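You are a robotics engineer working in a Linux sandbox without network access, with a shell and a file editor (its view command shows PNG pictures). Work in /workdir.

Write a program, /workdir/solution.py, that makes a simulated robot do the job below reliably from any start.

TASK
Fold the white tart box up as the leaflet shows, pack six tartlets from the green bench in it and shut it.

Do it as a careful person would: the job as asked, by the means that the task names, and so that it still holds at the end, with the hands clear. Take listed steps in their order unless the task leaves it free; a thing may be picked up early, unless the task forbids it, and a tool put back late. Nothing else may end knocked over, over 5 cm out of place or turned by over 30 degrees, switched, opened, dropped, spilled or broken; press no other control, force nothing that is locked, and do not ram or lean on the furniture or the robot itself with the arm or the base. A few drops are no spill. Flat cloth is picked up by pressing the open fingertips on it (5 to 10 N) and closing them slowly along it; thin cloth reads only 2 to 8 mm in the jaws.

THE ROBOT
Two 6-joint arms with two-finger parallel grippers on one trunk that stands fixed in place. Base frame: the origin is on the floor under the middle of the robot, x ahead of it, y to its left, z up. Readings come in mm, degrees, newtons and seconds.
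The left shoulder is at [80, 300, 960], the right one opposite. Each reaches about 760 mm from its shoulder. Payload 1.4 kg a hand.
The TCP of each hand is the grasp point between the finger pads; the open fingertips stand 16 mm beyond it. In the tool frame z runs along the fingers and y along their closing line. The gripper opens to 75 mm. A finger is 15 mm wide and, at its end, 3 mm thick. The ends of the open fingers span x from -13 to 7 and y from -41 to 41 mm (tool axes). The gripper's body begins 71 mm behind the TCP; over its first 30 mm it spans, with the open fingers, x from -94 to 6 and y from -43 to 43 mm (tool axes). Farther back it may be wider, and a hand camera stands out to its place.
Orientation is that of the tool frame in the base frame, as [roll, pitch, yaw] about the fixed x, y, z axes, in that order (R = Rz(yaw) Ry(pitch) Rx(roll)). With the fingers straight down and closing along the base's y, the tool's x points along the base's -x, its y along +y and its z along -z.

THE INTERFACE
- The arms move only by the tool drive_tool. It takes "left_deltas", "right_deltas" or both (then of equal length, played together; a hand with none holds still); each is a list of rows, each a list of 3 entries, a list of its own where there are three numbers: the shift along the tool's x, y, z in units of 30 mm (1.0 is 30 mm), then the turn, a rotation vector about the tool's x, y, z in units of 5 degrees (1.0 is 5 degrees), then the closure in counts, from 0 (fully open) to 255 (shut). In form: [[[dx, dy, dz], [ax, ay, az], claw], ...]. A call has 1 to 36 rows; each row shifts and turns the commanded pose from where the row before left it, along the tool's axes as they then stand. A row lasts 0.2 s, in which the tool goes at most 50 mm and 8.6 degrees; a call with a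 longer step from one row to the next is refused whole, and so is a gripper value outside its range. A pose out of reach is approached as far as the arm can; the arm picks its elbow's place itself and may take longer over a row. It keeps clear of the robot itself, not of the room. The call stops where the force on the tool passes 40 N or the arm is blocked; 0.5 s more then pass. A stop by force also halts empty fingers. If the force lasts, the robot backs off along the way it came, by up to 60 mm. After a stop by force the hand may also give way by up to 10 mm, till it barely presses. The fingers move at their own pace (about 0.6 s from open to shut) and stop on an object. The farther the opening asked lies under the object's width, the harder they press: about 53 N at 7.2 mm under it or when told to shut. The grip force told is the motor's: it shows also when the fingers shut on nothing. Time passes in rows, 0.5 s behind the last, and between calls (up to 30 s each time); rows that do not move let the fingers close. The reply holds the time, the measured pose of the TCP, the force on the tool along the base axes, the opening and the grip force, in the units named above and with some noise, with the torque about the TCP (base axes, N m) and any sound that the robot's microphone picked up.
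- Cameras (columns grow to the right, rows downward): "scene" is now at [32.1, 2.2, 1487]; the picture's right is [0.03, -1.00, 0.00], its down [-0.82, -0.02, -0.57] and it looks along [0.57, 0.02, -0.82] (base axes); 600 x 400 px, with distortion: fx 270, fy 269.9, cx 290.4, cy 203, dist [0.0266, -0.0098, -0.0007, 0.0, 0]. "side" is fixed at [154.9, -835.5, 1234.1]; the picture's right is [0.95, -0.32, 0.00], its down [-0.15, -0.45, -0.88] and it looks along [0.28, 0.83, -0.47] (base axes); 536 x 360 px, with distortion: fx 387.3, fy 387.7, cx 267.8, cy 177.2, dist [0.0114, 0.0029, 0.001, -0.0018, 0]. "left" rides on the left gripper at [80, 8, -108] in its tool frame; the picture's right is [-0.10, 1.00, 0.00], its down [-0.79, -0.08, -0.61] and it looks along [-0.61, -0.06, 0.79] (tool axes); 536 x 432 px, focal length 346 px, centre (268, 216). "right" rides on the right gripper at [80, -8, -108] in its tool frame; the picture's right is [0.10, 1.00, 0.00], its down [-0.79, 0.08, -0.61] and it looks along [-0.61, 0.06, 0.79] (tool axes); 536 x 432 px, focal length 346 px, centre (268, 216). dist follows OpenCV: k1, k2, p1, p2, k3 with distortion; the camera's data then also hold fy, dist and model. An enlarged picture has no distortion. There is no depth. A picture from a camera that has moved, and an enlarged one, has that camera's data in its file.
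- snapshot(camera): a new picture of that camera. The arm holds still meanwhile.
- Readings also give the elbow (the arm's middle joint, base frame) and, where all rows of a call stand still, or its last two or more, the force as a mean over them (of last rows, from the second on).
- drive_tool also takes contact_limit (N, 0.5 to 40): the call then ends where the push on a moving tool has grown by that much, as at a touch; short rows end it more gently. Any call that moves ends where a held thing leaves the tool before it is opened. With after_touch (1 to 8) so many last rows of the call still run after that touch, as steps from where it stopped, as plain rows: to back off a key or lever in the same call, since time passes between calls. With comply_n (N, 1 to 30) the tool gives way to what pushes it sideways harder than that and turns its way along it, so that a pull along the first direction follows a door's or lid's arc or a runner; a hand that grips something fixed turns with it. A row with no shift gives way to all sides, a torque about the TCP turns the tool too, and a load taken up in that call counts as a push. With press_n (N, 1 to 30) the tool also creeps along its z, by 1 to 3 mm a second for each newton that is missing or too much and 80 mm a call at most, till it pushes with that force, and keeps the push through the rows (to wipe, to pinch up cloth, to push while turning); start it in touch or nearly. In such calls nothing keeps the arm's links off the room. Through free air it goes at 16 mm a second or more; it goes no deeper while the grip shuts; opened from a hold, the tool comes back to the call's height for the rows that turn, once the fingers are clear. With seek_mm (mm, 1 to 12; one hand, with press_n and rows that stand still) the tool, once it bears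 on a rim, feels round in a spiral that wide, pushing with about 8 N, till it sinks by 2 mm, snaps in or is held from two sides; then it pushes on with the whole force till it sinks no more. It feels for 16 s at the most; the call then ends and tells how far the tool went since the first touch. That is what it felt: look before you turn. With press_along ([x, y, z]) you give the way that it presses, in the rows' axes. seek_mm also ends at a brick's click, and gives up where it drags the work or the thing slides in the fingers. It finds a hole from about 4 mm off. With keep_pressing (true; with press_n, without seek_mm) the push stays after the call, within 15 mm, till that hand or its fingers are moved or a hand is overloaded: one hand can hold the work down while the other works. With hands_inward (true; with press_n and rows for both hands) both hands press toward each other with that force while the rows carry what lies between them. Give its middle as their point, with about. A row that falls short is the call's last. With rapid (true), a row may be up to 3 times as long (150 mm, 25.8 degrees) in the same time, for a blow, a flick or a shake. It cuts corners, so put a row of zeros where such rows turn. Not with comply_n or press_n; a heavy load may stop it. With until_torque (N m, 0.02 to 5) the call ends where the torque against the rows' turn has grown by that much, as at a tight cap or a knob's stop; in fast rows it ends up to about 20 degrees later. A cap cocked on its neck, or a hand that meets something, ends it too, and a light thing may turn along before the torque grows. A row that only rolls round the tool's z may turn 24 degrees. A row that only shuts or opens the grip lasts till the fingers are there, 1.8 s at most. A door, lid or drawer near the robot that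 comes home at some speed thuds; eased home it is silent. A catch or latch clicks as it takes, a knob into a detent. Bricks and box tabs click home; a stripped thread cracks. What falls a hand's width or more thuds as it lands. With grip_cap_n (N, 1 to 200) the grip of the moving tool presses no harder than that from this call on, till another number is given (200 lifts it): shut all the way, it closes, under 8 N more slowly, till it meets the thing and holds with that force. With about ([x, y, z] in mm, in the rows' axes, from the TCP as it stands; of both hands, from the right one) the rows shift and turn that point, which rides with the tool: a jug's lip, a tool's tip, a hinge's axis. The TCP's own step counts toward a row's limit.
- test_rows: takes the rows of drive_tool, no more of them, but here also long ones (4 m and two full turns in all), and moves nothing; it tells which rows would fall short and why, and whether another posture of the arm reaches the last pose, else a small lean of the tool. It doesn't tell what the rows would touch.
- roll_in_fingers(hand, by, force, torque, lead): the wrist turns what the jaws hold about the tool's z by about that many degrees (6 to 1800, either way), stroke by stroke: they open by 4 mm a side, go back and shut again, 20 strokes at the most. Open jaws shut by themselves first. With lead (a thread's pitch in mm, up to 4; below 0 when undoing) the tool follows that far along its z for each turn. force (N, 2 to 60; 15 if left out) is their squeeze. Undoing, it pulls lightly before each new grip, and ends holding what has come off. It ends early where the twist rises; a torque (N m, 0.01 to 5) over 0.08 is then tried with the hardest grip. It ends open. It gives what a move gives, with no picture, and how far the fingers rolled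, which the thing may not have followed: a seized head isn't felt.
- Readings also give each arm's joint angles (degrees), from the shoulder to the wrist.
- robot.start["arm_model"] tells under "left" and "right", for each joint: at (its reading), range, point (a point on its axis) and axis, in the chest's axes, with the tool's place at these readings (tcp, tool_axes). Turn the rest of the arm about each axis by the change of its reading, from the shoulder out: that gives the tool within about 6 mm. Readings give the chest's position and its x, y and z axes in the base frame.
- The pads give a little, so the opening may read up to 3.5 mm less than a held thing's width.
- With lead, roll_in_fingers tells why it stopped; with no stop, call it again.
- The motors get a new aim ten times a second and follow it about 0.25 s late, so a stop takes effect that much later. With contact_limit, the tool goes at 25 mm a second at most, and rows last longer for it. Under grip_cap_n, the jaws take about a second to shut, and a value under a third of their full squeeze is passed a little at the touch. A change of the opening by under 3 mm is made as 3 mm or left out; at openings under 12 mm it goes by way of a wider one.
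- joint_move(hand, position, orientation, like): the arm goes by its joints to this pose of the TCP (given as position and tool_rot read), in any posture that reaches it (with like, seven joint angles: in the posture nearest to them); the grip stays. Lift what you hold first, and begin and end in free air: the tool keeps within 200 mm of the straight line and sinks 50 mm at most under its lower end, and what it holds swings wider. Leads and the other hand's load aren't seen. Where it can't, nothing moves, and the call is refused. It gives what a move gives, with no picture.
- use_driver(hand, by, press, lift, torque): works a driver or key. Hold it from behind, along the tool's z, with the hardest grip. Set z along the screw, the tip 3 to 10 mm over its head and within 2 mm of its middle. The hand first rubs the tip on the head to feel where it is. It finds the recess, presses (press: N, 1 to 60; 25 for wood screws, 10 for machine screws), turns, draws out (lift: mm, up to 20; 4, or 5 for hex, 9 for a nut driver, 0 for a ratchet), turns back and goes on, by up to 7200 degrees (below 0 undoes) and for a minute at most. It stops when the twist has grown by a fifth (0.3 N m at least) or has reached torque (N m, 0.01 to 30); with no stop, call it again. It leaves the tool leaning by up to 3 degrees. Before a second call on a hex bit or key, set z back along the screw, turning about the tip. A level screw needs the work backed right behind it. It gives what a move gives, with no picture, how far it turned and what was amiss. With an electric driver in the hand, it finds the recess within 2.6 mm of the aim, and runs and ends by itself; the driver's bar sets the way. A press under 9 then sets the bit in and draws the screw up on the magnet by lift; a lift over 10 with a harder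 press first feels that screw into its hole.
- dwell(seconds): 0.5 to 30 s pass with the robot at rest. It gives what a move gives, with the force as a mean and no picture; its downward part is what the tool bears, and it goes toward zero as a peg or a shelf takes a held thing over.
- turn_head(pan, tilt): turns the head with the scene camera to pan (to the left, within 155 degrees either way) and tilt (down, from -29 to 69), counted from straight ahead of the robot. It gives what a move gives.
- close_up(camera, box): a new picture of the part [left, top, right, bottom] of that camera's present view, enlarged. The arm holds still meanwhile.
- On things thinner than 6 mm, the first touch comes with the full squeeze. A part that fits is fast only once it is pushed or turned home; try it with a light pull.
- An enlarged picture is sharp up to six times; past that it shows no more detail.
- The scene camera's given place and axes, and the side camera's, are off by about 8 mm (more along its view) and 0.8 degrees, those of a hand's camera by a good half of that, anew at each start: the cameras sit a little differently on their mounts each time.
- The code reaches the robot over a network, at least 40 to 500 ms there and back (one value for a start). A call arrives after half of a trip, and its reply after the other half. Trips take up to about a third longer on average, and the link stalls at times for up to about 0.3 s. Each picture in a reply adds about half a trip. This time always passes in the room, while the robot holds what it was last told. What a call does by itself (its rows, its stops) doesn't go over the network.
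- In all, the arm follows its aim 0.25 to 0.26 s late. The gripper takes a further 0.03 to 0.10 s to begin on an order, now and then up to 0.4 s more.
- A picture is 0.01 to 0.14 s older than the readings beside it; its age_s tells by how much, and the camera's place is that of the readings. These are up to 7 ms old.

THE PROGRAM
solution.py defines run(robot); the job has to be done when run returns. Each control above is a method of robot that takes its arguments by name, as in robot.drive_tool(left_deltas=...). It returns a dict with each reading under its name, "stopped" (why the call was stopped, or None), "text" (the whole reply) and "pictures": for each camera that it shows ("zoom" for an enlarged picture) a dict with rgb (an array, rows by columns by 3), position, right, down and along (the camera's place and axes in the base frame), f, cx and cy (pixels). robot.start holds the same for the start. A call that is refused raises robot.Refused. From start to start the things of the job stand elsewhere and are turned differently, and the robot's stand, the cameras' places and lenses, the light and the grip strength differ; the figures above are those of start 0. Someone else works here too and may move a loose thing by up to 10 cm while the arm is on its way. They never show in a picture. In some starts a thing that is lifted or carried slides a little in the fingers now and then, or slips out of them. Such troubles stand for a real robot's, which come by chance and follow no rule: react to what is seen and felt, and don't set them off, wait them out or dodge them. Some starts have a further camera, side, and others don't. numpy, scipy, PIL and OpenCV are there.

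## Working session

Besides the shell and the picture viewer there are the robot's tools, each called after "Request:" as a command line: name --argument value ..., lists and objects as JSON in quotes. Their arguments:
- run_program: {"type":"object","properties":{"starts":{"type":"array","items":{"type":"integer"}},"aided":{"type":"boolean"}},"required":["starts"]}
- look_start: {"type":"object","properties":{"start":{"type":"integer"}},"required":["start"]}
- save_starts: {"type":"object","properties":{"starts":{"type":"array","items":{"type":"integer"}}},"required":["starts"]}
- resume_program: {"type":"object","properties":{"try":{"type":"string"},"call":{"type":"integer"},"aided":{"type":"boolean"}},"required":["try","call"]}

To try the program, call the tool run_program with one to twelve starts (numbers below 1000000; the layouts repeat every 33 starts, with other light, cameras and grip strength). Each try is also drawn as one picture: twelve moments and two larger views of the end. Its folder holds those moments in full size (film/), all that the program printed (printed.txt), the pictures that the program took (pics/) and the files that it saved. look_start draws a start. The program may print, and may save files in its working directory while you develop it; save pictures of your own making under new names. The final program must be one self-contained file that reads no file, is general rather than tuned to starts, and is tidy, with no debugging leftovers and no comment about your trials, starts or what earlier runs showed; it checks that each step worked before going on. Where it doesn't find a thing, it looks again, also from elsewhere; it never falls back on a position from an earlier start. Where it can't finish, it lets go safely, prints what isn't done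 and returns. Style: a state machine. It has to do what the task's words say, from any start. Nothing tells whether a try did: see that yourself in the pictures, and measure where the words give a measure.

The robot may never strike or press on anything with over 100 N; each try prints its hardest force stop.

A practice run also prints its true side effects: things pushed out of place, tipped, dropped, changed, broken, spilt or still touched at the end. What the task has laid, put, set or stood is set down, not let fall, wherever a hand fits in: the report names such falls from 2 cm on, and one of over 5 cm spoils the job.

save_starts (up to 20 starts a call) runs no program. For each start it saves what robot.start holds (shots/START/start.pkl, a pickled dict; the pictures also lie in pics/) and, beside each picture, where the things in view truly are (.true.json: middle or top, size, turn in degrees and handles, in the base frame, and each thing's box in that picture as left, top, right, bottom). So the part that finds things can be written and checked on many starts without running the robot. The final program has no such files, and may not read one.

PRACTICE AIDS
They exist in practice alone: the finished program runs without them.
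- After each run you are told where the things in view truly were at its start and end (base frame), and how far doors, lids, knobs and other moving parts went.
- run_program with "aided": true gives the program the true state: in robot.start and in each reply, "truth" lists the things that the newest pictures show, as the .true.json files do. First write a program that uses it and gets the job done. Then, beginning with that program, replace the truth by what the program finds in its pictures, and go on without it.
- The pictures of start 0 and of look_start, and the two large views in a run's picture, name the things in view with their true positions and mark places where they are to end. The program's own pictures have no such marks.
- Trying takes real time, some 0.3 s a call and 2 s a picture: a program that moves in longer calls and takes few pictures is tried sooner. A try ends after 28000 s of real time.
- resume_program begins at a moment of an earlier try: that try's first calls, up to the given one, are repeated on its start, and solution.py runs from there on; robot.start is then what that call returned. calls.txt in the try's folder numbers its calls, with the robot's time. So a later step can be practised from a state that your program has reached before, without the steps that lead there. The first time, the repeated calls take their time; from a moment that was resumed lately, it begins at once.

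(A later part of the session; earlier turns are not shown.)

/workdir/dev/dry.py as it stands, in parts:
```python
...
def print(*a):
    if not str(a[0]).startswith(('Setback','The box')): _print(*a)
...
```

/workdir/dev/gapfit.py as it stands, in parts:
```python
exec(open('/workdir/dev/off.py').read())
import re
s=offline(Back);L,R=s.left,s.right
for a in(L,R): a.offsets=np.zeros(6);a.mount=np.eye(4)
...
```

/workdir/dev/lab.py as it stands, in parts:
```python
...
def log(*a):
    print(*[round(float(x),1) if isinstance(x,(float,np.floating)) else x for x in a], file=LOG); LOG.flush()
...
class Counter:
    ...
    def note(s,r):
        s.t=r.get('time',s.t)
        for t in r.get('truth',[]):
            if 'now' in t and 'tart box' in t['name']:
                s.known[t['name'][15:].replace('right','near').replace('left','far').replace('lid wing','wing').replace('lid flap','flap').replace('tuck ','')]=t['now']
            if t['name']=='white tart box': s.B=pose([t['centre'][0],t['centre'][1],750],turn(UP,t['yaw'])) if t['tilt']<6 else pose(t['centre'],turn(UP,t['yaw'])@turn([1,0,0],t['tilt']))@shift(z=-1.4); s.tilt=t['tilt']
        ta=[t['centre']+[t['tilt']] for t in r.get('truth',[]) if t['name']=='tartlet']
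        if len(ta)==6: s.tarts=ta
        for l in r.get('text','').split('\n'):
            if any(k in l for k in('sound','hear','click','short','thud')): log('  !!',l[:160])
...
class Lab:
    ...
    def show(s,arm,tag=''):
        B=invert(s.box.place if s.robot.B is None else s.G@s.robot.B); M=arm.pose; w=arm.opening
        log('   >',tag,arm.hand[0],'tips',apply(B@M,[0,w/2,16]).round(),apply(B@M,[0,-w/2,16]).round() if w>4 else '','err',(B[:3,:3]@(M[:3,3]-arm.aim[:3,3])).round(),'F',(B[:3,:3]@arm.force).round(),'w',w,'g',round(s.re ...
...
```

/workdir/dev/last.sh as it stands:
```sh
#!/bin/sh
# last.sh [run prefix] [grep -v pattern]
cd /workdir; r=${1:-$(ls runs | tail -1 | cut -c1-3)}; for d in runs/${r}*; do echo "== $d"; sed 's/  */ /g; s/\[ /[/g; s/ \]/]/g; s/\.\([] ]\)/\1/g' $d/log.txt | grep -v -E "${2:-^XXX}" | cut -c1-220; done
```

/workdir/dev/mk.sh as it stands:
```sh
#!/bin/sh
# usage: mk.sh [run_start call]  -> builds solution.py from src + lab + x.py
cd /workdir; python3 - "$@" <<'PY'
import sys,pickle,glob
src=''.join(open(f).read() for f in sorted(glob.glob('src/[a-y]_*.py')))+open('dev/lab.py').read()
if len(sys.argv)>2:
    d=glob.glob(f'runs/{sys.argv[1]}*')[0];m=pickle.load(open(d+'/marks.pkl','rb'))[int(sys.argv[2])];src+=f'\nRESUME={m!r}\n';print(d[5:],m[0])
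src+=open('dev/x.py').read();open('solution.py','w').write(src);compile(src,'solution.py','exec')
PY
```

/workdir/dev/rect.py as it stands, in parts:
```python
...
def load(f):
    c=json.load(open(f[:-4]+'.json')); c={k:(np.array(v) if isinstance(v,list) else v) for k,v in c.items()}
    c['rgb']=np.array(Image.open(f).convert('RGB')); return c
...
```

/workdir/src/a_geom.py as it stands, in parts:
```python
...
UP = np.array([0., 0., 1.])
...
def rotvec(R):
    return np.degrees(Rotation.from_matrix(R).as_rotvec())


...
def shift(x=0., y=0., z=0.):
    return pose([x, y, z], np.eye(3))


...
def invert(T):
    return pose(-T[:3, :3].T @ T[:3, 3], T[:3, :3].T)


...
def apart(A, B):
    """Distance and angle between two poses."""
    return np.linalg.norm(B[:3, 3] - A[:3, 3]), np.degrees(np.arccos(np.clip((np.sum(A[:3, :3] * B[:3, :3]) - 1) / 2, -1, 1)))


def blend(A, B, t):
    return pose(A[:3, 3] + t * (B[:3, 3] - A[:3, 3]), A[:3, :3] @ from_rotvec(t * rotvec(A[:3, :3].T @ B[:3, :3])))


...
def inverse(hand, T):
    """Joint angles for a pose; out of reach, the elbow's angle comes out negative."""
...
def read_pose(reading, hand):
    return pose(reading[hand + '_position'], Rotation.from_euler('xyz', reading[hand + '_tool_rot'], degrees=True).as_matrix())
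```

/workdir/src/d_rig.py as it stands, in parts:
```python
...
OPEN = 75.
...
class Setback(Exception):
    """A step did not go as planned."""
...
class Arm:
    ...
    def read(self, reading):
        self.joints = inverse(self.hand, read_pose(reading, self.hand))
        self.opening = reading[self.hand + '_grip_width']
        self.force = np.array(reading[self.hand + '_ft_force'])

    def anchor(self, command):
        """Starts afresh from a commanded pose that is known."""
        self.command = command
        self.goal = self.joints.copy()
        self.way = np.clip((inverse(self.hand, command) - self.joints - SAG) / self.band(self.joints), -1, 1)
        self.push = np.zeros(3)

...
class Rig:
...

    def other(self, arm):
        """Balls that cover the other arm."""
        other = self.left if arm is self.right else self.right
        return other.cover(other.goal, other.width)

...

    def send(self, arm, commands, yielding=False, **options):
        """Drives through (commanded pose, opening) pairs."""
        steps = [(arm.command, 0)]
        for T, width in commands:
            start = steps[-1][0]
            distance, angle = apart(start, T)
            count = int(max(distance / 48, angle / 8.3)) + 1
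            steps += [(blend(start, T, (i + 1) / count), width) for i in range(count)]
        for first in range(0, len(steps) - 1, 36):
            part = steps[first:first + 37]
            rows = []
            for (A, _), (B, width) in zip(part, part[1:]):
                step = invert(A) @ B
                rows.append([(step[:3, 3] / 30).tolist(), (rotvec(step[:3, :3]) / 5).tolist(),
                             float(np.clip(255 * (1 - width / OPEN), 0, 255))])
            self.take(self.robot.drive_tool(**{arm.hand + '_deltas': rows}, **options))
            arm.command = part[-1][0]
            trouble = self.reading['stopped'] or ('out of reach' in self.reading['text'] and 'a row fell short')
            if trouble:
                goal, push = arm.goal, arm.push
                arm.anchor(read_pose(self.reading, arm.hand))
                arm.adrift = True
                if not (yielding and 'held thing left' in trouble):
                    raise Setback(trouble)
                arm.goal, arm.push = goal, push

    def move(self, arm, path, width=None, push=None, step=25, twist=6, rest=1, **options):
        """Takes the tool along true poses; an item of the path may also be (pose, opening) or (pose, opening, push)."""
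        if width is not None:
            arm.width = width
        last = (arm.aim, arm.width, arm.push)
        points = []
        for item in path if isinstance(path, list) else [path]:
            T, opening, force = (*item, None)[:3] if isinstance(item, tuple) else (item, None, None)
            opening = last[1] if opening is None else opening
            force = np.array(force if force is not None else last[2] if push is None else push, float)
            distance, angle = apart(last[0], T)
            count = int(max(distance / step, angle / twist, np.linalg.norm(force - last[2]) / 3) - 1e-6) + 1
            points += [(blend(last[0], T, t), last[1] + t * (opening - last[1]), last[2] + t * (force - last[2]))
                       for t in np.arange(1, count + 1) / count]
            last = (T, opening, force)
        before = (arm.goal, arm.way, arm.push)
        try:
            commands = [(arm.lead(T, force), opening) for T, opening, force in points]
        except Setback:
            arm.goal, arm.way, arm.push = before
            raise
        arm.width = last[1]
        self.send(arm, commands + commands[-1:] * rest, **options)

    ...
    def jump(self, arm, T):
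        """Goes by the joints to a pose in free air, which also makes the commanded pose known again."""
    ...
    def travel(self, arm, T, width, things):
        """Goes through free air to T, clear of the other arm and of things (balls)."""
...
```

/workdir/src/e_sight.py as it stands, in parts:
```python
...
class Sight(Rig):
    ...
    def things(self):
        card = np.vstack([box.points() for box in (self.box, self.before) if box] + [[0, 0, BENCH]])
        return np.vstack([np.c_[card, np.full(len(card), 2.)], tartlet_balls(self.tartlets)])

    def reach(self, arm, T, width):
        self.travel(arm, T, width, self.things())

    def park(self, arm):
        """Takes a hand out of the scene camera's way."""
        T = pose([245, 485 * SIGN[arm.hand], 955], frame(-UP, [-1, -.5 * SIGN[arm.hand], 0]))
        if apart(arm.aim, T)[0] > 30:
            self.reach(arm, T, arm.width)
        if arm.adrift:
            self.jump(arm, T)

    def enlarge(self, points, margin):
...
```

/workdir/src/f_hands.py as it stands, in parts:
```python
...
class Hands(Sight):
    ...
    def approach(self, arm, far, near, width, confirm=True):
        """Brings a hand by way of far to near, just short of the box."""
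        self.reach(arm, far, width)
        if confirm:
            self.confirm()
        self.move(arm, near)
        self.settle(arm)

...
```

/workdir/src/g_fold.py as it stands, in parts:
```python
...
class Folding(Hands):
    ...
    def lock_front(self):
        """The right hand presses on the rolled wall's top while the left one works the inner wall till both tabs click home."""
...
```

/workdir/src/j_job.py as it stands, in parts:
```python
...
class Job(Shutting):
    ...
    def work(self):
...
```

Request:
run_program --starts '[0,6]' --aided true

```text
start 0: the program ran to its end; ended at 631 s after 300 calls; force stops 0; side effects: tart box front is still touched; tart box inner is still touched; picture: runs/084_start0/film.png
truly, at the start (base frame, mm): white tart box middle [441.0, -94.0, 751.0], turned 165.0 degrees; tartlet middle [388.0, 171.0, 760.0], turned -89.0 degrees; white tart box inside top [441.0, -96.0, 753.0], turned 165.0 degrees; tartlet middle [389.0, 295.0, 760.0], turned -41.0 degrees; tartlet middle [580.0, 150.0, 760.0], turned 87.0 degrees; tartlet middle [463.0, 152.0, 760.0], turned -25.0 degrees; tartlet middle [619.0, 256.0, 760.0], turned 123.0 degrees; tartlet middle [482.0, 294.0, 760.0], turned 22.0 degrees; white tart box right side middle [317.0, -60.0, 751.0], turned to 0.0 degrees (shut 90.0, open 0.0); white tart box right back ear middle [290.0, -160.0, 751.0], turned to 0.0 degrees (shut 90.0, open 0.0); white tart box right front ear middle [345.0, 41.0, 751.0], turned to -0.0 degrees (shut 90.0, open 0.0); white tart box back wall middle [414.0, -194.0, 751.0], turned to -0.0 degrees (shut 90.0, open 0.0); white tart box right lid wing middle [273.0, -261.0, 751.0], turned to 0.0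 degrees (shut 90.0, open 0.0); white tart box front wall middle [468.0, 6.0, 751.0], turned to -0.0 degrees (shut 90.0, open 0.0); white tart box wall top middle [476.0, 33.0, 751.0], turned to -0.0 degrees (shut 90.0, open 0.0); white tart box inner wall middle [483.0, 59.0, 751.0], turned to -0.0 degrees (shut 90.0, open 0.0)
truly, at the end (base frame, mm): white tart box middle [290.0, 465.0, 881.0], turned -150.0 degrees; tartlet middle [388.0, 171.0, 759.0], turned -89.0 degrees; white tart box inside top [291.0, 463.0, 881.0], turned -150.0 degrees; tartlet middle [389.0, 295.0, 760.0], turned -41.0 degrees; tartlet middle [580.0, 151.0, 760.0], turned 89.0 degrees; tartlet middle [462.0, 153.0, 760.0], turned -25.0 degrees; tartlet middle [619.0, 256.0, 760.0], turned 123.0 degrees; tartlet middle [481.0, 294.0, 760.0], turned 22.0 degrees; white tart box right front ear middle [200.0, 482.0, 941.0], turned to 89.3 degrees (shut 90.0, open 0.0); white tart box wall top middle [271.0, 514.0, 959.0], turned to 43.6 degrees (shut 90.0, open 0.0); white tart box inner wall middle [274.0, 505.0, 937.0], turned to 100.8 degrees (shut 90.0, open 0.0); white tart box front wall middle [263.0, 523.0, 935.0], turned to 86.9 degrees (shut 90.0, open 0.0); white tart box right side middle [206.0, 405.0, 913.0], turned to 87.9 degrees (shut 90.0, open 0.0); white tart box left front ear middle [330.0, 556.0, 926.0], turned to 89.4 degrees (shut 90.0, open 0.0); white tart box left side middle [387.0, 509.0, 893.0], turned to 88.6 degrees (shut 90.0, open 0.0); white tart box back wall middle [334.0, 380.0, 840.0], turned to 1.5 degrees (shut 90.0, open 0.0)
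truly, parts that move: white tart box right side turns from 90 (shut) to 0 (open) degrees: 0 at the start, 0 to 136.9 on the way, 87.9 at the end; white tart box right back ear turns from 90 (shut) to 0 (open) degrees: 0 at the start, -3.6 to 0 on the way, -1 at the end; white tart box right front ear turns from 90 (shut) to 0 (open) degrees: -0 at the start, -3.4 to 148.9 on the way, 89.3 at the end; white tart box back wall turns from 90 (shut) to 0 (open) degrees: -0 at the start, -1 to 1.5 on the way, 1.5 at the end; white tart box right lid wing turns from 90 (shut) to 0 (open) degrees: 0 at the start, 0 to 0 on the way, -0 at the end; white tart box front wall turns from 90 (shut) to 0 (open) degrees: -0 at the start, -0.6 to 91.2 on the way, 86.9 at the end; white tart box wall top turns from 90 (shut) to 0 (open) degrees: -0 at the start, -0.1 to 58.7 on the way, 43.6 at the end; white tart box inner wall turns from 90 (shut) to 0 (open) degrees: -0 at the start, -0 to 125.2 on the way, 100.8 at the end
Setback in locking the front wall: the box cannot be made out
Setback in locking the front wall: the box cannot be made out
Setback in locking the front wall: the box cannot be made out
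Setback in locking the front wall: the box cannot be made out

start 6: the program ran to its end; ended at 675 s after 331 calls; force stops 0; side effects: tart box front is still touched; tart box inner is still touched; picture: runs/084_start6/film.png
truly, at the start (base frame, mm): white tart box middle [472.0, -89.0, 751.0], turned -171.0 degrees; tartlet middle [462.0, 275.0, 760.0], turned 12.0 degrees; white tart box inside top [472.0, -91.0, 753.0], turned -171.0 degrees; tartlet middle [560.0, 267.0, 760.0], turned 112.0 degrees; tartlet middle [615.0, 168.0, 760.0], turned 75.0 degrees; tartlet middle [357.0, 287.0, 760.0], turned -39.0 degrees; tartlet middle [474.0, 149.0, 760.0], turned -3.0 degrees; tartlet middle [373.0, 141.0, 760.0], turned -82.0 degrees; white tart box right front ear middle [328.0, -6.0, 751.0], turned to -0.0 degrees (shut 90.0, open 0.0); white tart box right side middle [345.0, -110.0, 751.0], turned to 0.0 degrees (shut 90.0, open 0.0); white tart box right back ear middle [362.0, -212.0, 751.0], turned to 0.0 degrees (shut 90.0, open 0.0); white tart box front wall middle [455.0, 13.0, 751.0], turned to -0.0 degrees (shut 90.0, open 0.0); white tart box wall top middle [451.0, 41.0, 751.0], turned to -0.0 degrees (shut 90.0, open 0.0); white tart box inner wall middle [447.0, 68.0, 751.0], turned to -0.0 degrees (shut 90.0, open 0.0); white tart box back wall middle [489.0, -192.0, 751.0], turned to -0.0 degrees (shut 90.0, open 0.0); white tart box right lid wing middle [388.0, -311.0, 751.0], turned to 0.0 degrees (shut 90.0, open 0.0)
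truly, at the end (base frame, mm): white tart box middle [306.0, 458.0, 882.0], turned -151.0 degrees; tartlet middle [462.0, 275.0, 759.0], turned 12.0 degrees; white tart box inside top [307.0, 456.0, 882.0], turned -151.0 degrees; tartlet middle [559.0, 268.0, 760.0], turned 112.0 degrees; tartlet middle [615.0, 170.0, 760.0], turned 76.0 degrees; tartlet middle [357.0, 287.0, 760.0], turned -39.0 degrees; tartlet middle [474.0, 150.0, 760.0], turned -3.0 degrees; tartlet middle [373.0, 141.0, 760.0], turned -81.0 degrees; white tart box wall top middle [288.0, 507.0, 961.0], turned to 44.0 degrees (shut 90.0, open 0.0); white tart box inner wall middle [290.0, 498.0, 939.0], turned to 101.3 degrees (shut 90.0, open 0.0); white tart box front wall middle [280.0, 516.0, 937.0], turned to 86.8 degrees (shut 90.0, open 0.0); white tart box right front ear middle [217.0, 476.0, 944.0], turned to 89.3 degrees (shut 90.0, open 0.0); white tart box right side middle [221.0, 400.0, 915.0], turned to 88.2 degrees (shut 90.0, open 0.0); white tart box left front ear middle [347.0, 548.0, 927.0], turned to 89.4 degrees (shut 90.0, open 0.0); white tart box left side middle [403.0, 500.0, 893.0], turned to 89.6 degrees (shut 90.0, open 0.0); white tart box back wall middle [347.0, 373.0, 839.0], turned to 1.4 degrees (shut 90.0, open 0.0)
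truly, parts that move: white tart box right front ear turns from 90 (shut) to 0 (open) degrees: -0 at the start, -14.3 to 149.9 on the way, 89.3 at the end; white tart box right side turns from 90 (shut) to 0 (open) degrees: 0 at the start, 0 to 142.9 on the way, 88.2 at the end; white tart box right back ear turns from 90 (shut) to 0 (open) degrees: 0 at the start, -14.6 to 0 on the way, -1.1 at the end; white tart box front wall turns from 90 (shut) to 0 (open) degrees: -0 at the start, -0.8 to 91.1 on the way, 86.8 at the end; white tart box wall top turns from 90 (shut) to 0 (open) degrees: -0 at the start, -0.2 to 58.6 on the way, 44 at the end; white tart box inner wall turns from 90 (shut) to 0 (open) degrees: -0 at the start, -0 to 123 on the way, 101.3 at the end; white tart box back wall turns from 90 (shut) to 0 (open) degrees: -0 at the start, -1.4 to 1.4 on the way, 1.4 at the end; white tart box right lid wing turns from 90 (shut) to 0 (open) degrees: 0 at the start, 0 to 0 on the way, 0 at the end
Setback in locking the front wall: the box cannot be made out
Setback in locking the front wall: the box cannot be made out
Setback in locking the front wall: the box cannot be made out
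Setback in locking the front wall: the box cannot be made out
```

```bash
cd /workdir; dev/last.sh 084_start0 | cut -c1-190
```

```text
== runs/084_start0
blank [440 -96] 165.0 [2.8 -2.4 -6.6 0.2 -0.1 -0.9] 47.0
 look82 0.47 [444 -101] 164 e [-0 0 0] 
@83 finding the box and the tartlets t=140/97
@83 making room for the box t=140/97
prise near side -0.1 (0, 15, 1) 50
 conf85 0.46 [444 -101] 164 e [-0 -0 -0] 
 > held r tips [153 3 -6] [98 3 -1] err [-4 3 -1] F [4 3 23] w 55.9 g 14 box[441 -94] y165 t0 ns=-0
 > tilted r tips [132 2 36] [102 2 3] err [-5 2 -1] F [8 5 17] w 44.4 g 13 box[443 -95] y165 t0 ns=54
 look96 0.47 [446 -102] 164 e [0 0 1] ns=23(23)
fold near side 80.9 140 [35 40 0 1]
 conf99 0.45 [446 -102] 164 e [0 0 1] 
 > pinch r tips [113 37 37] err [-3 -2 1] F [5 7 1] w 2.6 g 19 box[449 -99] y164 t0 ns=77
 ~moved [-76 -112] drive_tool ['raise_side:1273']
 > top r tips [78 38 29] err [-2 0 4] F [6 -0 5] w 2.6 g 19 box[368 -213] y180 t0 ns=137 nbe=-4 nfe=-3
 look112 0.41 [363 -221] 179 e [1 -0 1] ns=81(81) nfe=-1(-1) nbe=-1(-1)
@113 folding the near side t=220/164
prise far side 0.5 (0, 0, -1) 55
 conf115 0.38 [362 -221] 179 e [1 -0 1] 
 > held r tips [-102 -3 -2] [-152 -3 -5] err [1 -2 -1] F [-1 -0 26] w 50.3 g 13 box[364 -215] y180 t0 fs=1
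 > tilted r tips [-103 -0 -2] [-110 -0 7] err [13 1 -17] F [-2 -1 15] w 11.1 g 0 box[362 -215] y180 t0 fs=8
 look126 0.42 [361 -222] 180 e [1 0 -0] fs=7(8)
prise far side 7.1 (0, 0, -1) 55
 conf129 0.38 [361 -222] 180 e [1 0 -0] 
 > held r tips [-103 -3 -2] [-152 -3 -5] err [1 -2 -2] F [-0 -0 26] w 48.5 g 12 box[362 -216] y180 t0 fs=8
 > tilted r tips [-101 -1 -2] [-127 -1 35] err [4 1 -3] F [4 0 22] w 44.8 g 10 box[362 -217] y180 t0 fs=66
 look140 0.42 [362 -222] 180 e [1 0 -0] fs=28(30)
fold far side 80.1 150 [31 0 0 1]
 conf143 0.39 [362 -222] 180 e [1 0 -0] 
 > pinch r tips [-113 -3 33] err [-2 -1 1] F [-13 -0 -0] w 2.2 g 41 box[360 -218] y181 t0 fs=79
 > top r tips [-76 -3 23] err [-3 -5 4] F [-2 2 7] w 2.2 g 42 box[368 -206] y180 t1 ffe=-28 fbe=-28 fs=148
 look156 0.42 [373 -212] 180 e [1 1 -0] fs=85(84) ffe=-13(-13) fbe=-13(-13)
@157 folding the far side t=332/264
far front ear -13.4 (24, 86, 1, 0) 7.6
 conf159 0.41 [373 -212] 180 e [1 1 -0] 
 > press l tips [39 -156 -1] err [2 -2 -0] F [3 -2 16] w 0.0 g 34 box[372 -208] y180 t0 
 look164 0.42 [374 -213] 180 e [1 1 1] 
 > pinch r tips [-102 -115 28] err [-3 1 -3] F [-13 -3 -0] w 2.2 g 54 box[373 -208] y181 t0 
 > top r tips [-84 -45 29] err [-0 -1 -2] F [-8 -3 -0] w 2.2 g 53 box[373 -209] y180 t0 ffe=146 fs=85
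 look180 0.41 [375 -215] 180 e [2 0 1] fs=86(85) ffe=84(82)
@181 folding the far front ear t=385/321
near front ear -1.2 (0, 86, 1, 0) 10.0
 conf183 0.41 [375 -215] 180 e [2 0 1] 
 > press l tips [-59 -156 1] err [1 -3 2] F [-0 1 15] w 0.0 g 34 box[373 -209] y180 t0 
 look188 0.41 [375 -215] 180 e [2 0 1] 
 > pinch r tips [104 -120 30] err [-1 -2 -0] F [6 4 1] w 2.2 g 54 box[373 -209] y181 t0 
 > top r tips [81 -36 32] err [-1 3 -0] F [-3 1 1] w 2.2 g 53 box[372 -208] y180 t1 ns=86 nfe=149
 look204 0.42 [373 -214] 179 e [1 -0 0] ns=81(82) nfe=84(83)
@205 folding the near front ear t=438/372
prise wall top 0.5 (0, 15, 1) 55
 conf207 0.35 [373 -214] 179 e [1 -0 0] 
 > held r tips [3 -179 -4] [3 -131 -1] err [3 -3 1] F [2 1 28] w 48.5 g 10 box[372 -202] y180 t0 iw=0
 > tilted r tips [3 -157 36] [3 -132 1] err [3 -1 0] F [-0 0 20] w 42.5 g 12 box[372 -203] y180 t0 iw=53
 look218 0.42 [374 -209] 179 e [1 -0 -0] iw=20(22)
@219 folding the inner wall t=470/399
roll 21 10.0
hold (0, -28, 1) 9.8
 conf221 0.41 [374 -209] 179 e [1 -1 -0] 
 > hold r tips [-130 3 10] [-55 3 1] err [-1 2 -0] F [-0 2 22] w 75.1 g 0 box[372 -203] y180 t0 
 look226 0.40 [374 -209] 179 e [2 -0 -0] 
 > up l tips [43 -105 45] [43 -86 72] err [-2 -0 3] F [4 -7 5] w 33.7 g 0 box[372 -203] y180 t0 fw=74 wt=7 iw=34
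 > roll l tips [43 -86 36] [43 -54 69] err [-3 1 5] F [1 -6 -1] w 45.9 g 0 box[373 -203] y180 t0 fw=91 wt=14 iw=47
 > roll l tips [40 -79 39] [40 -39 62] err [-6 7 9] F [6 -9 6] w 45.9 g 1 box[373 -203] y180 t0 fw=91 wt=27 iw=54
 > roll l tips [40 -81 37] [40 -36 48] err [-6 8 5] F [2 -5 7] w 45.9 g 1 box[373 -203] y180 t0 fw=91 wt=31 iw=72
 > roll l tips [41 -83 34] [41 -41 35] err [-5 6 3] F [1 -6 7] w 42.9 g 0 box[373 -203] y180 t0 fw=90 wt=29 iw=94
 > pinch l tips [38 -77 34] [38 -68 34] err [-7 1 3] F [-5 9 -1] w 8.9 g 43 box[372 -203] y180 t0 fw=91 wt=50 iw=125
@250 squeezed t=523/458
 > press r tips [-93 -67 55] err [-5 13 0] F [-1 0 3] w 0.0 g 41 box[371 -204] y180 t1 fw=91 wt=56 iw=122
 > pressed r tips [-81 -59 28] err [7 18 -26] F [-1 1 2] w 0.0 g 41 box[370 -203] y180 t1 fw=91 wt=56 iw=122
 > eased l tips [39 -77 34] [38 -66 35] err [-6 1 3] F [-4 7 -2] w 11.5 g 5 box[370 -202] y179 t0 fw=90 wt=49 iw=120
 > pressed r tips [-79 -61 27] err [7 18 -27] F [-0 1 3] w 0.0 g 41 box[370 -203] y179 t0 fw=91 wt=57 iw=122
 > eased l tips [40 -77 24] [40 -64 24] err [-6 1 14] F [1 -2 8] w 12.9 g 3 box[371 -202] y179 t0 fw=90 wt=52 iw=119
 > pressed r tips [-78 -60 27] err [7 19 -28] F [-3 -0 2] w 0.0 g 41 box[371 -202] y179 t0 fw=90 wt=52 iw=119
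 > eased l tips [40 -77 23] [40 -64 23] err [-6 1 13] F [2 -2 7] w 12.9 g 4 box[371 -202] y179 t0 fw=90 wt=52 iw=119
 > pressed r tips [-79 -62 26] err [8 19 -28] F [1 1 3] w 0.0 g 40 box[370 -204] y179 t1 fw=91 wt=58 iw=122
 > eased l tips [39 -78 21] [38 -66 21] err [-6 1 11] F [2 -2 6] w 12.6 g 3 box[370 -203] y179 t0 fw=90 wt=54 iw=119
 > pressed r tips [-81 -63 28] err [6 18 -27] F [2 1 2] w 0.0 g 40 box[370 -204] y179 t0 fw=90 wt=58 iw=120
 > eased l tips [39 -77 19] [39 -64 19] err [-5 2 9] F [1 -1 5] w 12.9 g 2 box[370 -203] y179 t0 fw=90 wt=54 iw=118
 > pressed r tips [-79 -64 27] err [7 18 -28] F [2 2 3] w 0.0 g 41 box[371 -205] y179 t1 fw=90 wt=59 iw=121
 > eased l tips [39 -77 18] [39 -64 18] err [-5 2 8] F [0 -1 6] w 12.9 g 2 box[370 -203] y179 t0 fw=90 wt=55 iw=118
 > pressed r tips [-79 -64 27] err [6 17 -27] F [2 1 3] w 0.0 g 41 box[371 -205] y179 t1 fw=91 wt=58 iw=121
 > eased l tips [39 -77 17] [39 -65 17] err [-6 2 7] F [-1 2 5] w 12.6 g 2 box[371 -203] y179 t0 fw=90 wt=55 iw=118
 > pressed r tips [-79 -64 26] err [7 17 -28] F [1 1 3] w 0.0 g 41 box[371 -205] y179 t1 fw=90 wt=59 iw=121
 > eased l tips [39 -77 16] [39 -65 16] err [-6 2 6] F [0 1 4] w 12.9 g 2 box[371 -203] y179 t0 fw=90 wt=55 iw=118
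 ~moved [-2 4] drive_tool ['roll_front:1408', 'lock_front:1440', 'let_go:1088']
 ~moved [-80 654] drive_tool ['park:848', 'reach:842', 'travel:760']
 look293 -0.17 [401 -255] 179 e [96 -715 -29] fw=68(87) wt=50(44) iw=28(101) ns=81(88) nfe=84(89) ffe=83(89)
 look294 -0.11 [396 -344] 175 e [92 -804 -34] fw=88(87) wt=101(44) iw=98(101)
SETBACK the box cannot be made out ['observe:1799', 'look:1026'] box[290 465] y210 t24 fw=87 wt=44 iw=101
 look295 -0.17 [401 -248] 179 e [96 -708 -29] fw=88(87) wt=98(44) iw=96(101)
 look296 -0.07 [390 -353] 179 e [85 -813 -29] fw=-0(87) wt=0(44) iw=14(101) bw=-3(2) ns=78(88) nfe=84(89) ffe=83(89)
SETBACK the box cannot be made out ['observe:1799', 'look:1026'] box[290 465] y210 t24 fw=87 wt=44 iw=101
 look297 -0.17 [401 -248] 179 e [97 -709 -29] fw=73(87) wt=20(44) iw=68(101) ns=81(88) nfe=84(89) ffe=83(89)
 look298 -0.11 [396 -344] 175 e [92 -805 -33] fw=88(87) wt=93(44) iw=98(101)
SETBACK the box cannot be made out ['observe:1799', 'look:1026'] box[290 465] y210 t24 fw=87 wt=44 iw=101
 look299 -0.17 [401 -255] 179 e [96 -715 -29] fw=73(87) wt=48(44) iw=27(101) ns=81(88) nfe=84(89) ffe=83(89)
 look300 -0.09 [395 -348] 175 e [90 -808 -33] fw=-19(87) wt=-14(44) iw=4(101) ns=80(88) nfe=84(89) ffe=83(89)
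SETBACK the box cannot be made out ['observe:1799', 'look:1026'] box[290 465] y210 t24 fw=87 wt=44 iw=101
FAILED SystemExit('patience') ['trouble:1892']
```

```bash
cd /workdir; dev/last.sh 084_start6 'conf|held|tilted|pinch r|press l' | cut -c1-150 | head -44; sed -n '244,260p' runs/084_start0/calls.txt
```

```text
== runs/084_start6
blank [452 -80] -174.0 [6.7 -5.5 -14.5 1 0.2 2.5] 48.1
 look82 0.48 [460 -92] 188 e [-0 -0 0] 
@83 finding the box and the tartlets t=131/95
@83 making room for the box t=131/95
prise near side -0.0 (0, 15, -1) 40
 look96 0.48 [456 -93] 189 e [0 1 -1] ns=5(5)
prise near side 4.9 (40, 0, -1) 40
 look110 0.48 [462 -90] 189 e [-0 -0 0] ns=18(18)
prise near side 17.8 (0, 15, -1) 40
 look124 0.47 [460 -89] 190 e [0 0 0] ns=27(27)
fold near side 50.9 140 [34 0 0 1]
 ~moved [-95 -128] drive_tool ['raise_side:1273']
 > top r tips [83 -3 25] err [-3 -2 1] F [7 2 3] w 2.0 g 60 box[387 -211] y182 t0 nfe=-6 ns=139 nbe=-6
 ~moved [-12 -2] drive_tool ['raise_side:1277']
 look141 0.44 [362 -214] 180 e [-0 1 0] ns=71(82) nfe=-2(-1) nbe=-3(-1)
fold near side 83.0 150 [23 -40 15 -1]
 ~moved [13 4] drive_tool ['raise_side:1274']
 > top r tips [89 -43 15] err [-12 -4 4] F [5 0 7] w 3.4 g 10 box[397 -210] y181 t0 nfe=-14 ns=143 nbe=-15
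 ~moved [-16 -6] drive_tool ['raise_side:1277']
 look157 0.44 [369 -217] 179 e [1 1 -0] ns=83(83) nfe=-1(-1) nbe=-1(-1)
@158 folding the near side t=305/244
prise far side 1.5 (0, 0, -1) 55
 look171 0.44 [371 -217] 179 e [1 2 -1] fs=24(25)
fold far side 81.9 150 [34 0 0 -1]
 > top r tips [-68 1 22] err [-1 1 5] F [-2 -1 7] w 2.0 g 60 box[385 -214] y181 t1 fs=149 fbe=-33 ffe=-33
 look187 0.43 [370 -212] 180 e [1 1 -0] fs=84(84) ffe=-16(-16) fbe=-16(-16)
@188 folding the far side t=382/312
far front ear -16.3 (24, 86, 1, 0) 7.6
 look195 0.42 [372 -216] 180 e [1 1 0] 
 > top r tips [-80 -45 26] err [3 -3 -6] F [-11 -5 -1] w 2.2 g 60 box[387 -215] y181 t0 fs=85 ffe=144
 look211 0.42 [374 -217] 180 e [1 1 -0] fs=86(85) ffe=83(82)
@212 folding the far front ear t=436/369
near front ear -1.3 (0, 86, 1, 0) 10.0
 look219 0.42 [374 -219] 180 e [0 1 -1] 
 > top r tips [85 -38 33] err [2 5 1] F [-5 -2 -0] w 2.0 g 60 box[386 -218] y181 t1 nfe=150 ns=86
 look235 0.43 [374 -219] 180 e [1 1 0] ns=85(86) nfe=85(84)
@236 folding the near front ear t=487/423
prise wall top 0.3 (0, 15, 1) 55
 look249 0.44 [374 -214] 180 e [1 1 0] iw=19(21)
@250 folding the inner wall t=518/449
roll 21 10.0
hold (0, -28, 1) 9.4
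 > hold r tips [-128 3 8] [-54 2 -1] err [1 4 -3] F [0 2 19] w 74.5 g 0 box[386 -212] y180 t0 
244 511.6 s drive_tool
245 513.5 s drive_tool
246 515.4 s drive_tool
247 517.1 s drive_tool
248 519.0 s drive_tool
249 521.3 s drive_tool
250 522.6 s drive_tool
251 524.3 s drive_tool
252 526.6 s drive_tool
253 527.9 s drive_tool
254 529.2 s drive_tool
255 530.5 s drive_tool
256 533.2 s drive_tool
257 534.1 s drive_tool
258 536.0 s drive_tool
259 537.8 s drive_tool
260 539.5 s drive_tool
```

```bash
cd /workdir; python3 - <<'E'
f='/workdir/dev/lab.py';s=open(f).read()
s=s.replace("""        for l in r.get('text',''""","""        if r.get('stopped'): log('  !!',r['stopped'][:150])
        for l in r.get('text',''""")
open(f,'w').write(s)
E
cat > dev/x.py <<'E'
class X(Lab,Job):
    def settle(s,arm,tries=2):
        s.show(arm,'pre'+str(arm.goal-arm.joints)+str(inverse(arm.hand,arm.command)-arm.joints));super().settle(arm,tries);s.show(arm,'post'+str(inverse(arm.hand,arm.command)-arm.joints))
    def press(s,arm,T,force,confirm=True):
        log(invert(s.box.place)@T,arm.adrift)
        s.approach(arm, shift(z=40) @ T, shift(z=9) @ T, 0, confirm)
        T = shift(z=-3) @ T
        s.move(arm,T,step=5);s.show(arm,'T')
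        for f in 4,8,12,20: s.move(arm,T,push=-f*UP);s.show(arm,str(f)+str(inverse(arm.hand,arm.command)-arm.joints))
        s.robot.snapshot(camera='right');raise SystemExit
    def main(s):
        s.lock_front()
E
dev/mk.sh 084_start0 250
```

```text
084_start0 250
```

Request:
resume_program --try "084_start0" --call 250 --aided true

```text
start 0: the program ran to its end; ended at 538 s after 11 calls; force stops 0; side effects: tart box front is still touched; tart box roll is still touched; tart box inner is still touched; picture: runs/085_start0/film.png
truly, at the start (base frame, mm): white tart box middle [441.0, -94.0, 751.0], turned 165.0 degrees; tartlet middle [388.0, 171.0, 760.0], turned -89.0 degrees; white tart box inside top [441.0, -96.0, 753.0], turned 165.0 degrees; tartlet middle [389.0, 295.0, 760.0], turned -41.0 degrees; tartlet middle [580.0, 150.0, 760.0], turned 87.0 degrees; tartlet middle [463.0, 152.0, 760.0], turned -25.0 degrees; tartlet middle [619.0, 256.0, 760.0], turned 123.0 degrees; tartlet middle [482.0, 294.0, 760.0], turned 22.0 degrees; white tart box right side middle [317.0, -60.0, 751.0], turned to 0.0 degrees (shut 90.0, open 0.0); white tart box right back ear middle [290.0, -160.0, 751.0], turned to 0.0 degrees (shut 90.0, open 0.0); white tart box right front ear middle [345.0, 41.0, 751.0], turned to -0.0 degrees (shut 90.0, open 0.0); white tart box back wall middle [414.0, -194.0, 751.0], turned to -0.0 degrees (shut 90.0, open 0.0); white tart box right lid wing middle [273.0, -261.0, 751.0], turned to 0.0 degrees (shut 90.0, open 0.0); white tart box front wall middle [468.0, 6.0, 751.0], turned to -0.0 degrees (shut 90.0, open 0.0); white tart box wall top middle [476.0, 33.0, 751.0], turned to -0.0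 degrees (shut 90.0, open 0.0); white tart box inner wall middle [483.0, 59.0, 751.0], turned to -0.0 degrees (shut 90.0, open 0.0)
truly, at the end (base frame, mm): white tart box middle [371.0, -203.0, 753.0], turned 180.0 degrees; tartlet middle [388.0, 171.0, 760.0], turned -89.0 degrees; white tart box inside top [371.0, -205.0, 754.0], turned 180.0 degrees; tartlet middle [389.0, 295.0, 760.0], turned -41.0 degrees; tartlet middle [580.0, 150.0, 760.0], turned 87.0 degrees; tartlet middle [463.0, 152.0, 760.0], turned -25.0 degrees; tartlet middle [619.0, 256.0, 760.0], turned 123.0 degrees; tartlet middle [482.0, 294.0, 760.0], turned 22.0 degrees; white tart box right front ear middle [295.0, -127.0, 778.0], turned to 90.0 degrees (shut 90.0, open 0.0); white tart box wall top middle [371.0, -127.0, 803.0], turned to 56.4 degrees (shut 90.0, open 0.0); white tart box left front ear middle [446.0, -128.0, 777.0], turned to 90.0 degrees (shut 90.0, open 0.0); white tart box inner wall middle [371.0, -131.0, 781.0], turned to 122.2 degrees (shut 90.0, open 0.0); white tart box front wall middle [371.0, -124.0, 777.0], turned to 90.6 degrees (shut 90.0, open 0.0); white tart box left side middle [475.0, -204.0, 777.0], turned to 89.1 degrees (shut 90.0, open 0.0); white tart box right side middle [266.0, -203.0, 778.0], turned to 87.8 degrees (shut 90.0, open 0.0); white tart box left back ear middle [479.0, -307.0, 777.0], turned to -10.2 degrees (shut 90.0, open 0.0)
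truly, parts that move: white tart box right side turns from 90 (shut) to 0 (open) degrees: 0 at the start, 0 to 136.9 on the way, 87.8 at the end; white tart box right back ear turns from 90 (shut) to 0 (open) degrees: 0 at the start, -3.6 to 0 on the way, -1 at the end; white tart box right front ear turns from 90 (shut) to 0 (open) degrees: -0 at the start, -3.4 to 148.9 on the way, 90 at the end; white tart box back wall turns from 90 (shut) to 0 (open) degrees: -0 at the start, -1 to 0.2 on the way, 0 at the end; white tart box right lid wing turns from 90 (shut) to 0 (open) degrees: 0 at the start, 0 to 0 on the way, -0 at the end; white tart box front wall turns from 90 (shut) to 0 (open) degrees: -0 at the start, -0.6 to 91.2 on the way, 90.6 at the end; white tart box wall top turns from 90 (shut) to 0 (open) degrees: -0 at the start, -0.1 to 56.4 on the way, 56.4 at the end; white tart box inner wall turns from 90 (shut) to 0 (open) degrees: -0 at the start, -0 to 125.2 on the way, 122.2 at the end
```

```bash
cd /workdir; dev/last.sh
```

```text
== runs/085_start0
[[0.5 -0.9 0 -85]
 [-0.9 -0.5 0 -78]
 [0 0 -1 73.4]
 [0 0 0 1]] False
 > pre[2.7 6.7 0.7 1.2 5.8 2][3.2 8.4 1.4 -0.1 6.7 1.2] r tips [-111 -83 124] err [-21 -2 58] F [-2 0 3] w 0.0 g 41 box[371 -204] y180 t0 fw=91 wt=56 iw=123
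 > post[2.9 5.1 1.7 2.3 4.8 2.9] r tips [-104 -77 119] err [-15 4 53] F [-3 -1 -1] w 0.0 g 41 box[371 -204] y180 t1 fw=91 wt=56 iw=122
 > T r tips [-111 -81 108] err [-22 -0 53] F [7 2 1] w 0.0 g 41 box[371 -204] y180 t1 fw=91 wt=56 iw=122
 > 4[2.6 7.6 2.4 -0.6 6.1 1.2] r tips [-110 -82 99] err [-21 -1 45] F [1 1 3] w 0.0 g 41 box[371 -204] y180 t1 fw=91 wt=56 iw=122
 > 8[2.5 7.8 3 -0.6 6.9 1.3] r tips [-109 -81 92] err [-20 -0 37] F [-0 0 3] w 0.0 g 41 box[371 -204] y180 t1 fw=91 wt=56 iw=122
 > 12[2.5 7.5 3.5 -0.7 7.1 1.3] r tips [-106 -78 79] err [-17 3 24] F [-1 0 3] w 0.0 g 41 box[371 -204] y180 t1 fw=91 wt=56 iw=122
 > 20[2.2 7.7 3.2 -0.7 6.7 1.3] r tips [-94 -68 54] err [-6 11 -0] F [0 1 4] w 0.0 g 40 box[371 -203] y180 t1 fw=91 wt=56 iw=122
FAILED SystemExit() ['lock_front:1426', 'press:1929']
```

```bash
cd /workdir; cat > dev/x.py <<'E'
class X(Lab,Job):
    def take(s,r):
        super().take(r);a=s.right;log(s.robot.n,inverse(a.hand,a.command)-a.joints,a.joints,[l[:200] for l in r['text'].split('\n') if not l.startswith(('left_','right_','chest','head','time'))])
    def send(s,arm,c,**k):
        super().send(arm,c,**k);log('  after',len(c),inverse(arm.hand,arm.command)-arm.joints)
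    def press(s,arm,T,force,confirm=True):
        s.reach(arm, shift(z=40) @ T, 0);raise SystemExit
    def main(s):
        s.take(s.reading);s.lock_front()
E
dev/mk.sh 084_start0 250
```

```text
084_start0 250
```

Request:
resume_program --try "084_start0" --call 250

```text
start 0: the program ran to its end; ended at 527 s after 2 calls; force stops 0; side effects: tart box front is still touched; tart box inner is still touched; picture: runs/086_start0/film.png
truly, at the start (base frame, mm): white tart box middle [441.0, -94.0, 751.0], turned 165.0 degrees; tartlet middle [388.0, 171.0, 760.0], turned -89.0 degrees; white tart box inside top [441.0, -96.0, 753.0], turned 165.0 degrees; tartlet middle [389.0, 295.0, 760.0], turned -41.0 degrees; tartlet middle [580.0, 150.0, 760.0], turned 87.0 degrees; tartlet middle [463.0, 152.0, 760.0], turned -25.0 degrees; tartlet middle [619.0, 256.0, 760.0], turned 123.0 degrees; tartlet middle [482.0, 294.0, 760.0], turned 22.0 degrees; white tart box right side middle [317.0, -60.0, 751.0], turned to 0.0 degrees (shut 90.0, open 0.0); white tart box right back ear middle [290.0, -160.0, 751.0], turned to 0.0 degrees (shut 90.0, open 0.0); white tart box right front ear middle [345.0, 41.0, 751.0], turned to -0.0 degrees (shut 90.0, open 0.0); white tart box back wall middle [414.0, -194.0, 751.0], turned to -0.0 degrees (shut 90.0, open 0.0); white tart box right lid wing middle [273.0, -261.0, 751.0], turned to 0.0 degrees (shut 90.0, open 0.0); white tart box front wall middle [468.0, 6.0, 751.0], turned to -0.0 degrees (shut 90.0, open 0.0); white tart box wall top middle [476.0, 33.0, 751.0], turned to -0.0 degrees (shut 90.0, open 0.0); white tart box inner wall middle [483.0, 59.0, 751.0], turned to -0.0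 degrees (shut 90.0, open 0.0)
truly, at the end (base frame, mm): white tart box middle [371.0, -203.0, 752.0], turned 180.0 degrees; tartlet middle [388.0, 171.0, 760.0], turned -89.0 degrees; white tart box inside top [371.0, -205.0, 754.0], turned 180.0 degrees; tartlet middle [389.0, 295.0, 760.0], turned -41.0 degrees; tartlet middle [580.0, 150.0, 760.0], turned 87.0 degrees; tartlet middle [619.0, 256.0, 760.0], turned 123.0 degrees; tartlet middle [482.0, 294.0, 760.0], turned 22.0 degrees; white tart box right front ear middle [296.0, -127.0, 778.0], turned to 90.0 degrees (shut 90.0, open 0.0); white tart box wall top middle [372.0, -128.0, 803.0], turned to 55.7 degrees (shut 90.0, open 0.0); white tart box inner wall middle [372.0, -131.0, 781.0], turned to 122.7 degrees (shut 90.0, open 0.0); white tart box front wall middle [372.0, -124.0, 777.0], turned to 90.6 degrees (shut 90.0, open 0.0); white tart box right side middle [266.0, -203.0, 777.0], turned to 87.8 degrees (shut 90.0, open 0.0); white tart box left side middle [476.0, -204.0, 777.0], turned to 89.1 degrees (shut 90.0, open 0.0); white tart box right back ear middle [265.0, -306.0, 778.0], turned to -1.0 degrees (shut 90.0, open 0.0); white tart box back wall middle [371.0, -307.0, 753.0], turned to -0.7 degrees (shut 90.0, open 0.0); white tart box left back ear middle [480.0, -307.0, 777.0], turned to -10.2 degrees (shut 90.0, open 0.0)
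truly, parts that move: white tart box right side turns from 90 (shut) to 0 (open) degrees: 0 at the start, 0 to 87.8 on the way, 87.8 at the end; white tart box right back ear turns from 90 (shut) to 0 (open) degrees: 0 at the start, -1 to 0 on the way, -1 at the end; white tart box right front ear turns from 90 (shut) to 0 (open) degrees: -0 at the start, -0 to 90 on the way, 90 at the end; white tart box back wall turns from 90 (shut) to 0 (open) degrees: -0 at the start, -0.7 to -0 on the way, -0.7 at the end; white tart box right lid wing turns from 90 (shut) to 0 (open) degrees: 0 at the start, 0 to 0 on the way, 0 at the end; white tart box front wall turns from 90 (shut) to 0 (open) degrees: -0 at the start, -0 to 90.6 on the way, 90.6 at the end; white tart box wall top turns from 90 (shut) to 0 (open) degrees: -0 at the start, -0 to 55.7 on the way, 55.7 at the end; white tart box inner wall turns from 90 (shut) to 0 (open) degrees: -0 at the start, -0 to 123 on the way, 122.7 at the end
```

```bash
cd /workdir; cut -c1-500 runs/086*/log.txt
```

```text
250 [ 1.7 -0.1  1.4  4.   8.3 -1.9] [-11.9  31.4 105.4  33.4  51.7  82.4] ["right joints allow a turn about the tool's z of: [30.0, -210.0]"]
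251 [ 1.7 -0.1  1.5  2.4  8.4 -1.2] [-12.   31.3 105.3  35.   51.7  81.7] ["right joints allow a turn about the tool's z of: [30.0, -210.0]"]
  after 3 [ 1.7 -0.1  1.5  2.4  8.4 -1.2]
252 [-25.3  -2.5  32.5 -24.1 -22.6   1.9] [15.1 33.7 74.3 61.5 82.7 78.6] ["right joints allow a turn about the tool's z of: [40.0, -40.0]"]
  after 7 [ 3.4  8.9 -0.5  3.4  8.1  1.1]
FAILED SystemExit() ['lock_front:1426', 'press:1926']
```

```bash
cd /workdir; grep -h -o "stopped in[^']*" runs/*/log.txt runs/*/printed.txt | sed 's/row [0-9]*/row N/; s/[0-9.]* N/x N/' | sort | uniq -c | cut -c1-260; python3 - <<'E'
import pickle,zlib,numpy as np
m=pickle.load(open('/workdir/runs/084_start0/marks.pkl','rb'));st=pickle.loads(zlib.decompress(m[250][1]))
print(st['left'][1]['adrift'],st['right'][1]['adrift'])
E
```

```text
      1 stopped in rowx N (left hand): the arm was blocked; the commanded pose is now the measured one
      2 stopped in rowx N (left hand): the held thing left the tool; the comman
      1 stopped in rowx N (left hand): the held thing left the tool; the commanded pose is now the measured one
     14 stopped in rowx N (right hand): the arm was blocked (hand on something outside); the commanded pose is now the measured one
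      4 stopped in rowx N (right hand): the arm was blocked; the commanded pose is now the measured one
      5 stopped in rowx N (right hand): the force on the tool passed its limit at 40 N (the readings are from after the stop); the commanded pose is now the measured one
      1 stopped in rowx N (right hand): the force on the tool passed its limit at 41 N (the readings are from after the stop); the commanded pose is now the measured one
      1 stopped in rowx N (right hand): the force on the tool passed its limit at 42 N (the readings are from after the stop); the commanded pose is now the measured one
      1 stopped in rowx N (right hand): the force on the tool passed its limit at 45 N (the readings are from after the stop); the commanded pose is now the measured one
      1 stopped in rowx N (right hand): the force on the tool passed its limit at 47 N (the readings are from after the stop); the commanded pose is now the measured one
      1 stopped in rowx N (right hand): the force on the tool passed its limit at 49 N (the readings are from after the stop); the commanded pose is now the measured one
      1 stopped in rowx N (right hand): the force on the tool passed its limit at 50 N (the readings are from after the stop); the commanded pose is now the measured one
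      2 stopped in rowx N (right hand): the held thing left the tool; the commanded pose is now the measured one
True False
```

```bash
cd /workdir; python3 - <<'E'
f='/workdir/src/d_rig.py';s=open(f).read()
a=s.index("    def send(self");b=s.index("    def move(self")
s=s[:a]+'''    def send(self, arm, commands, yielding=False, **options):
        """Drives through (commanded pose, opening) pairs. With yielding, card that leaves the fingers is no reason to stop."""
        while commands:
            steps = [(arm.command, 0)]
            for T, width in commands:
                start = steps[-1][0]
                distance, angle = apart(start, T)
                count = int(max(distance / 48, angle / 8.3)) + 1
                steps += [(blend(start, T, (i + 1) / count), width) for i in range(count)]
            rows = []
            for (A, _), (B, width) in zip(steps, steps[1:37]):
                step = invert(A) @ B
                rows.append([(step[:3, 3] / 30).tolist(), (rotvec(step[:3, :3]) / 5).tolist(),
                             float(np.clip(255 * (1 - width / OPEN), 0, 255))])
            self.take(self.robot.drive_tool(**{arm.hand + '_deltas': rows}, **options))
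            arm.command, commands, stopped = steps[len(rows)][0], steps[len(rows) + 1:], self.reading['stopped']
            if stopped and yielding and 'held thing left' in stopped:
                other = self.partner(arm)
                holding = [(other.command, other.width)]
                for each in arm, other:
                    each.command, each.adrift = read_pose(self.reading, each.hand), True
                self.send(other, holding, yielding=True)
                commands = steps[int(re.search(r'\\d+', stopped)[0]):]
            elif stopped or 'out of reach' in self.reading['text']:
                for each in (self.left, self.right) if stopped else (arm,):
                    each.anchor(read_pose(self.reading, each.hand))
                    each.adrift = True
                raise Setback(stopped or 'a row fell short')

'''+s[b:]
s=s.replace('''    def other(self, arm):
        """Balls that cover the other arm."""
        other = self.left if arm is self.right else self.right
''','''    def partner(self, arm):
        return self.left if arm is self.right else self.right

    def other(self, arm):
        """Balls that cover the other arm."""
        other = self.partner(arm)
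''')
open(f,'w').write(s)
f='/workdir/src/a_geom.py';s=open(f).read();open(f,'w').write("import re\n"+s)
f='/workdir/src/e_sight.py';s=open(f).read()
s=s.replace('''        self.travel(arm, T, width, self.things())
''','''        self.travel(arm, T, width, self.things())
        if arm.adrift:
            with suppress(self.robot.Refused):
                self.jump(arm, T)
''').replace('''        if apart(arm.aim, T)[0] > 30:
            self.reach(arm, T, arm.width)
        if arm.adrift:
            self.jump(arm, T)
''','''        if apart(arm.aim, T)[0] > 30:
            self.reach(arm, T, arm.width)
''')
open(f,'w').write(s)
E
cat > dev/x.py <<'E'
class X(Lab,Job):
    def main(s): s.work()
E
dev/mk.sh 084_start0 219
```

```text
084_start0 219
```

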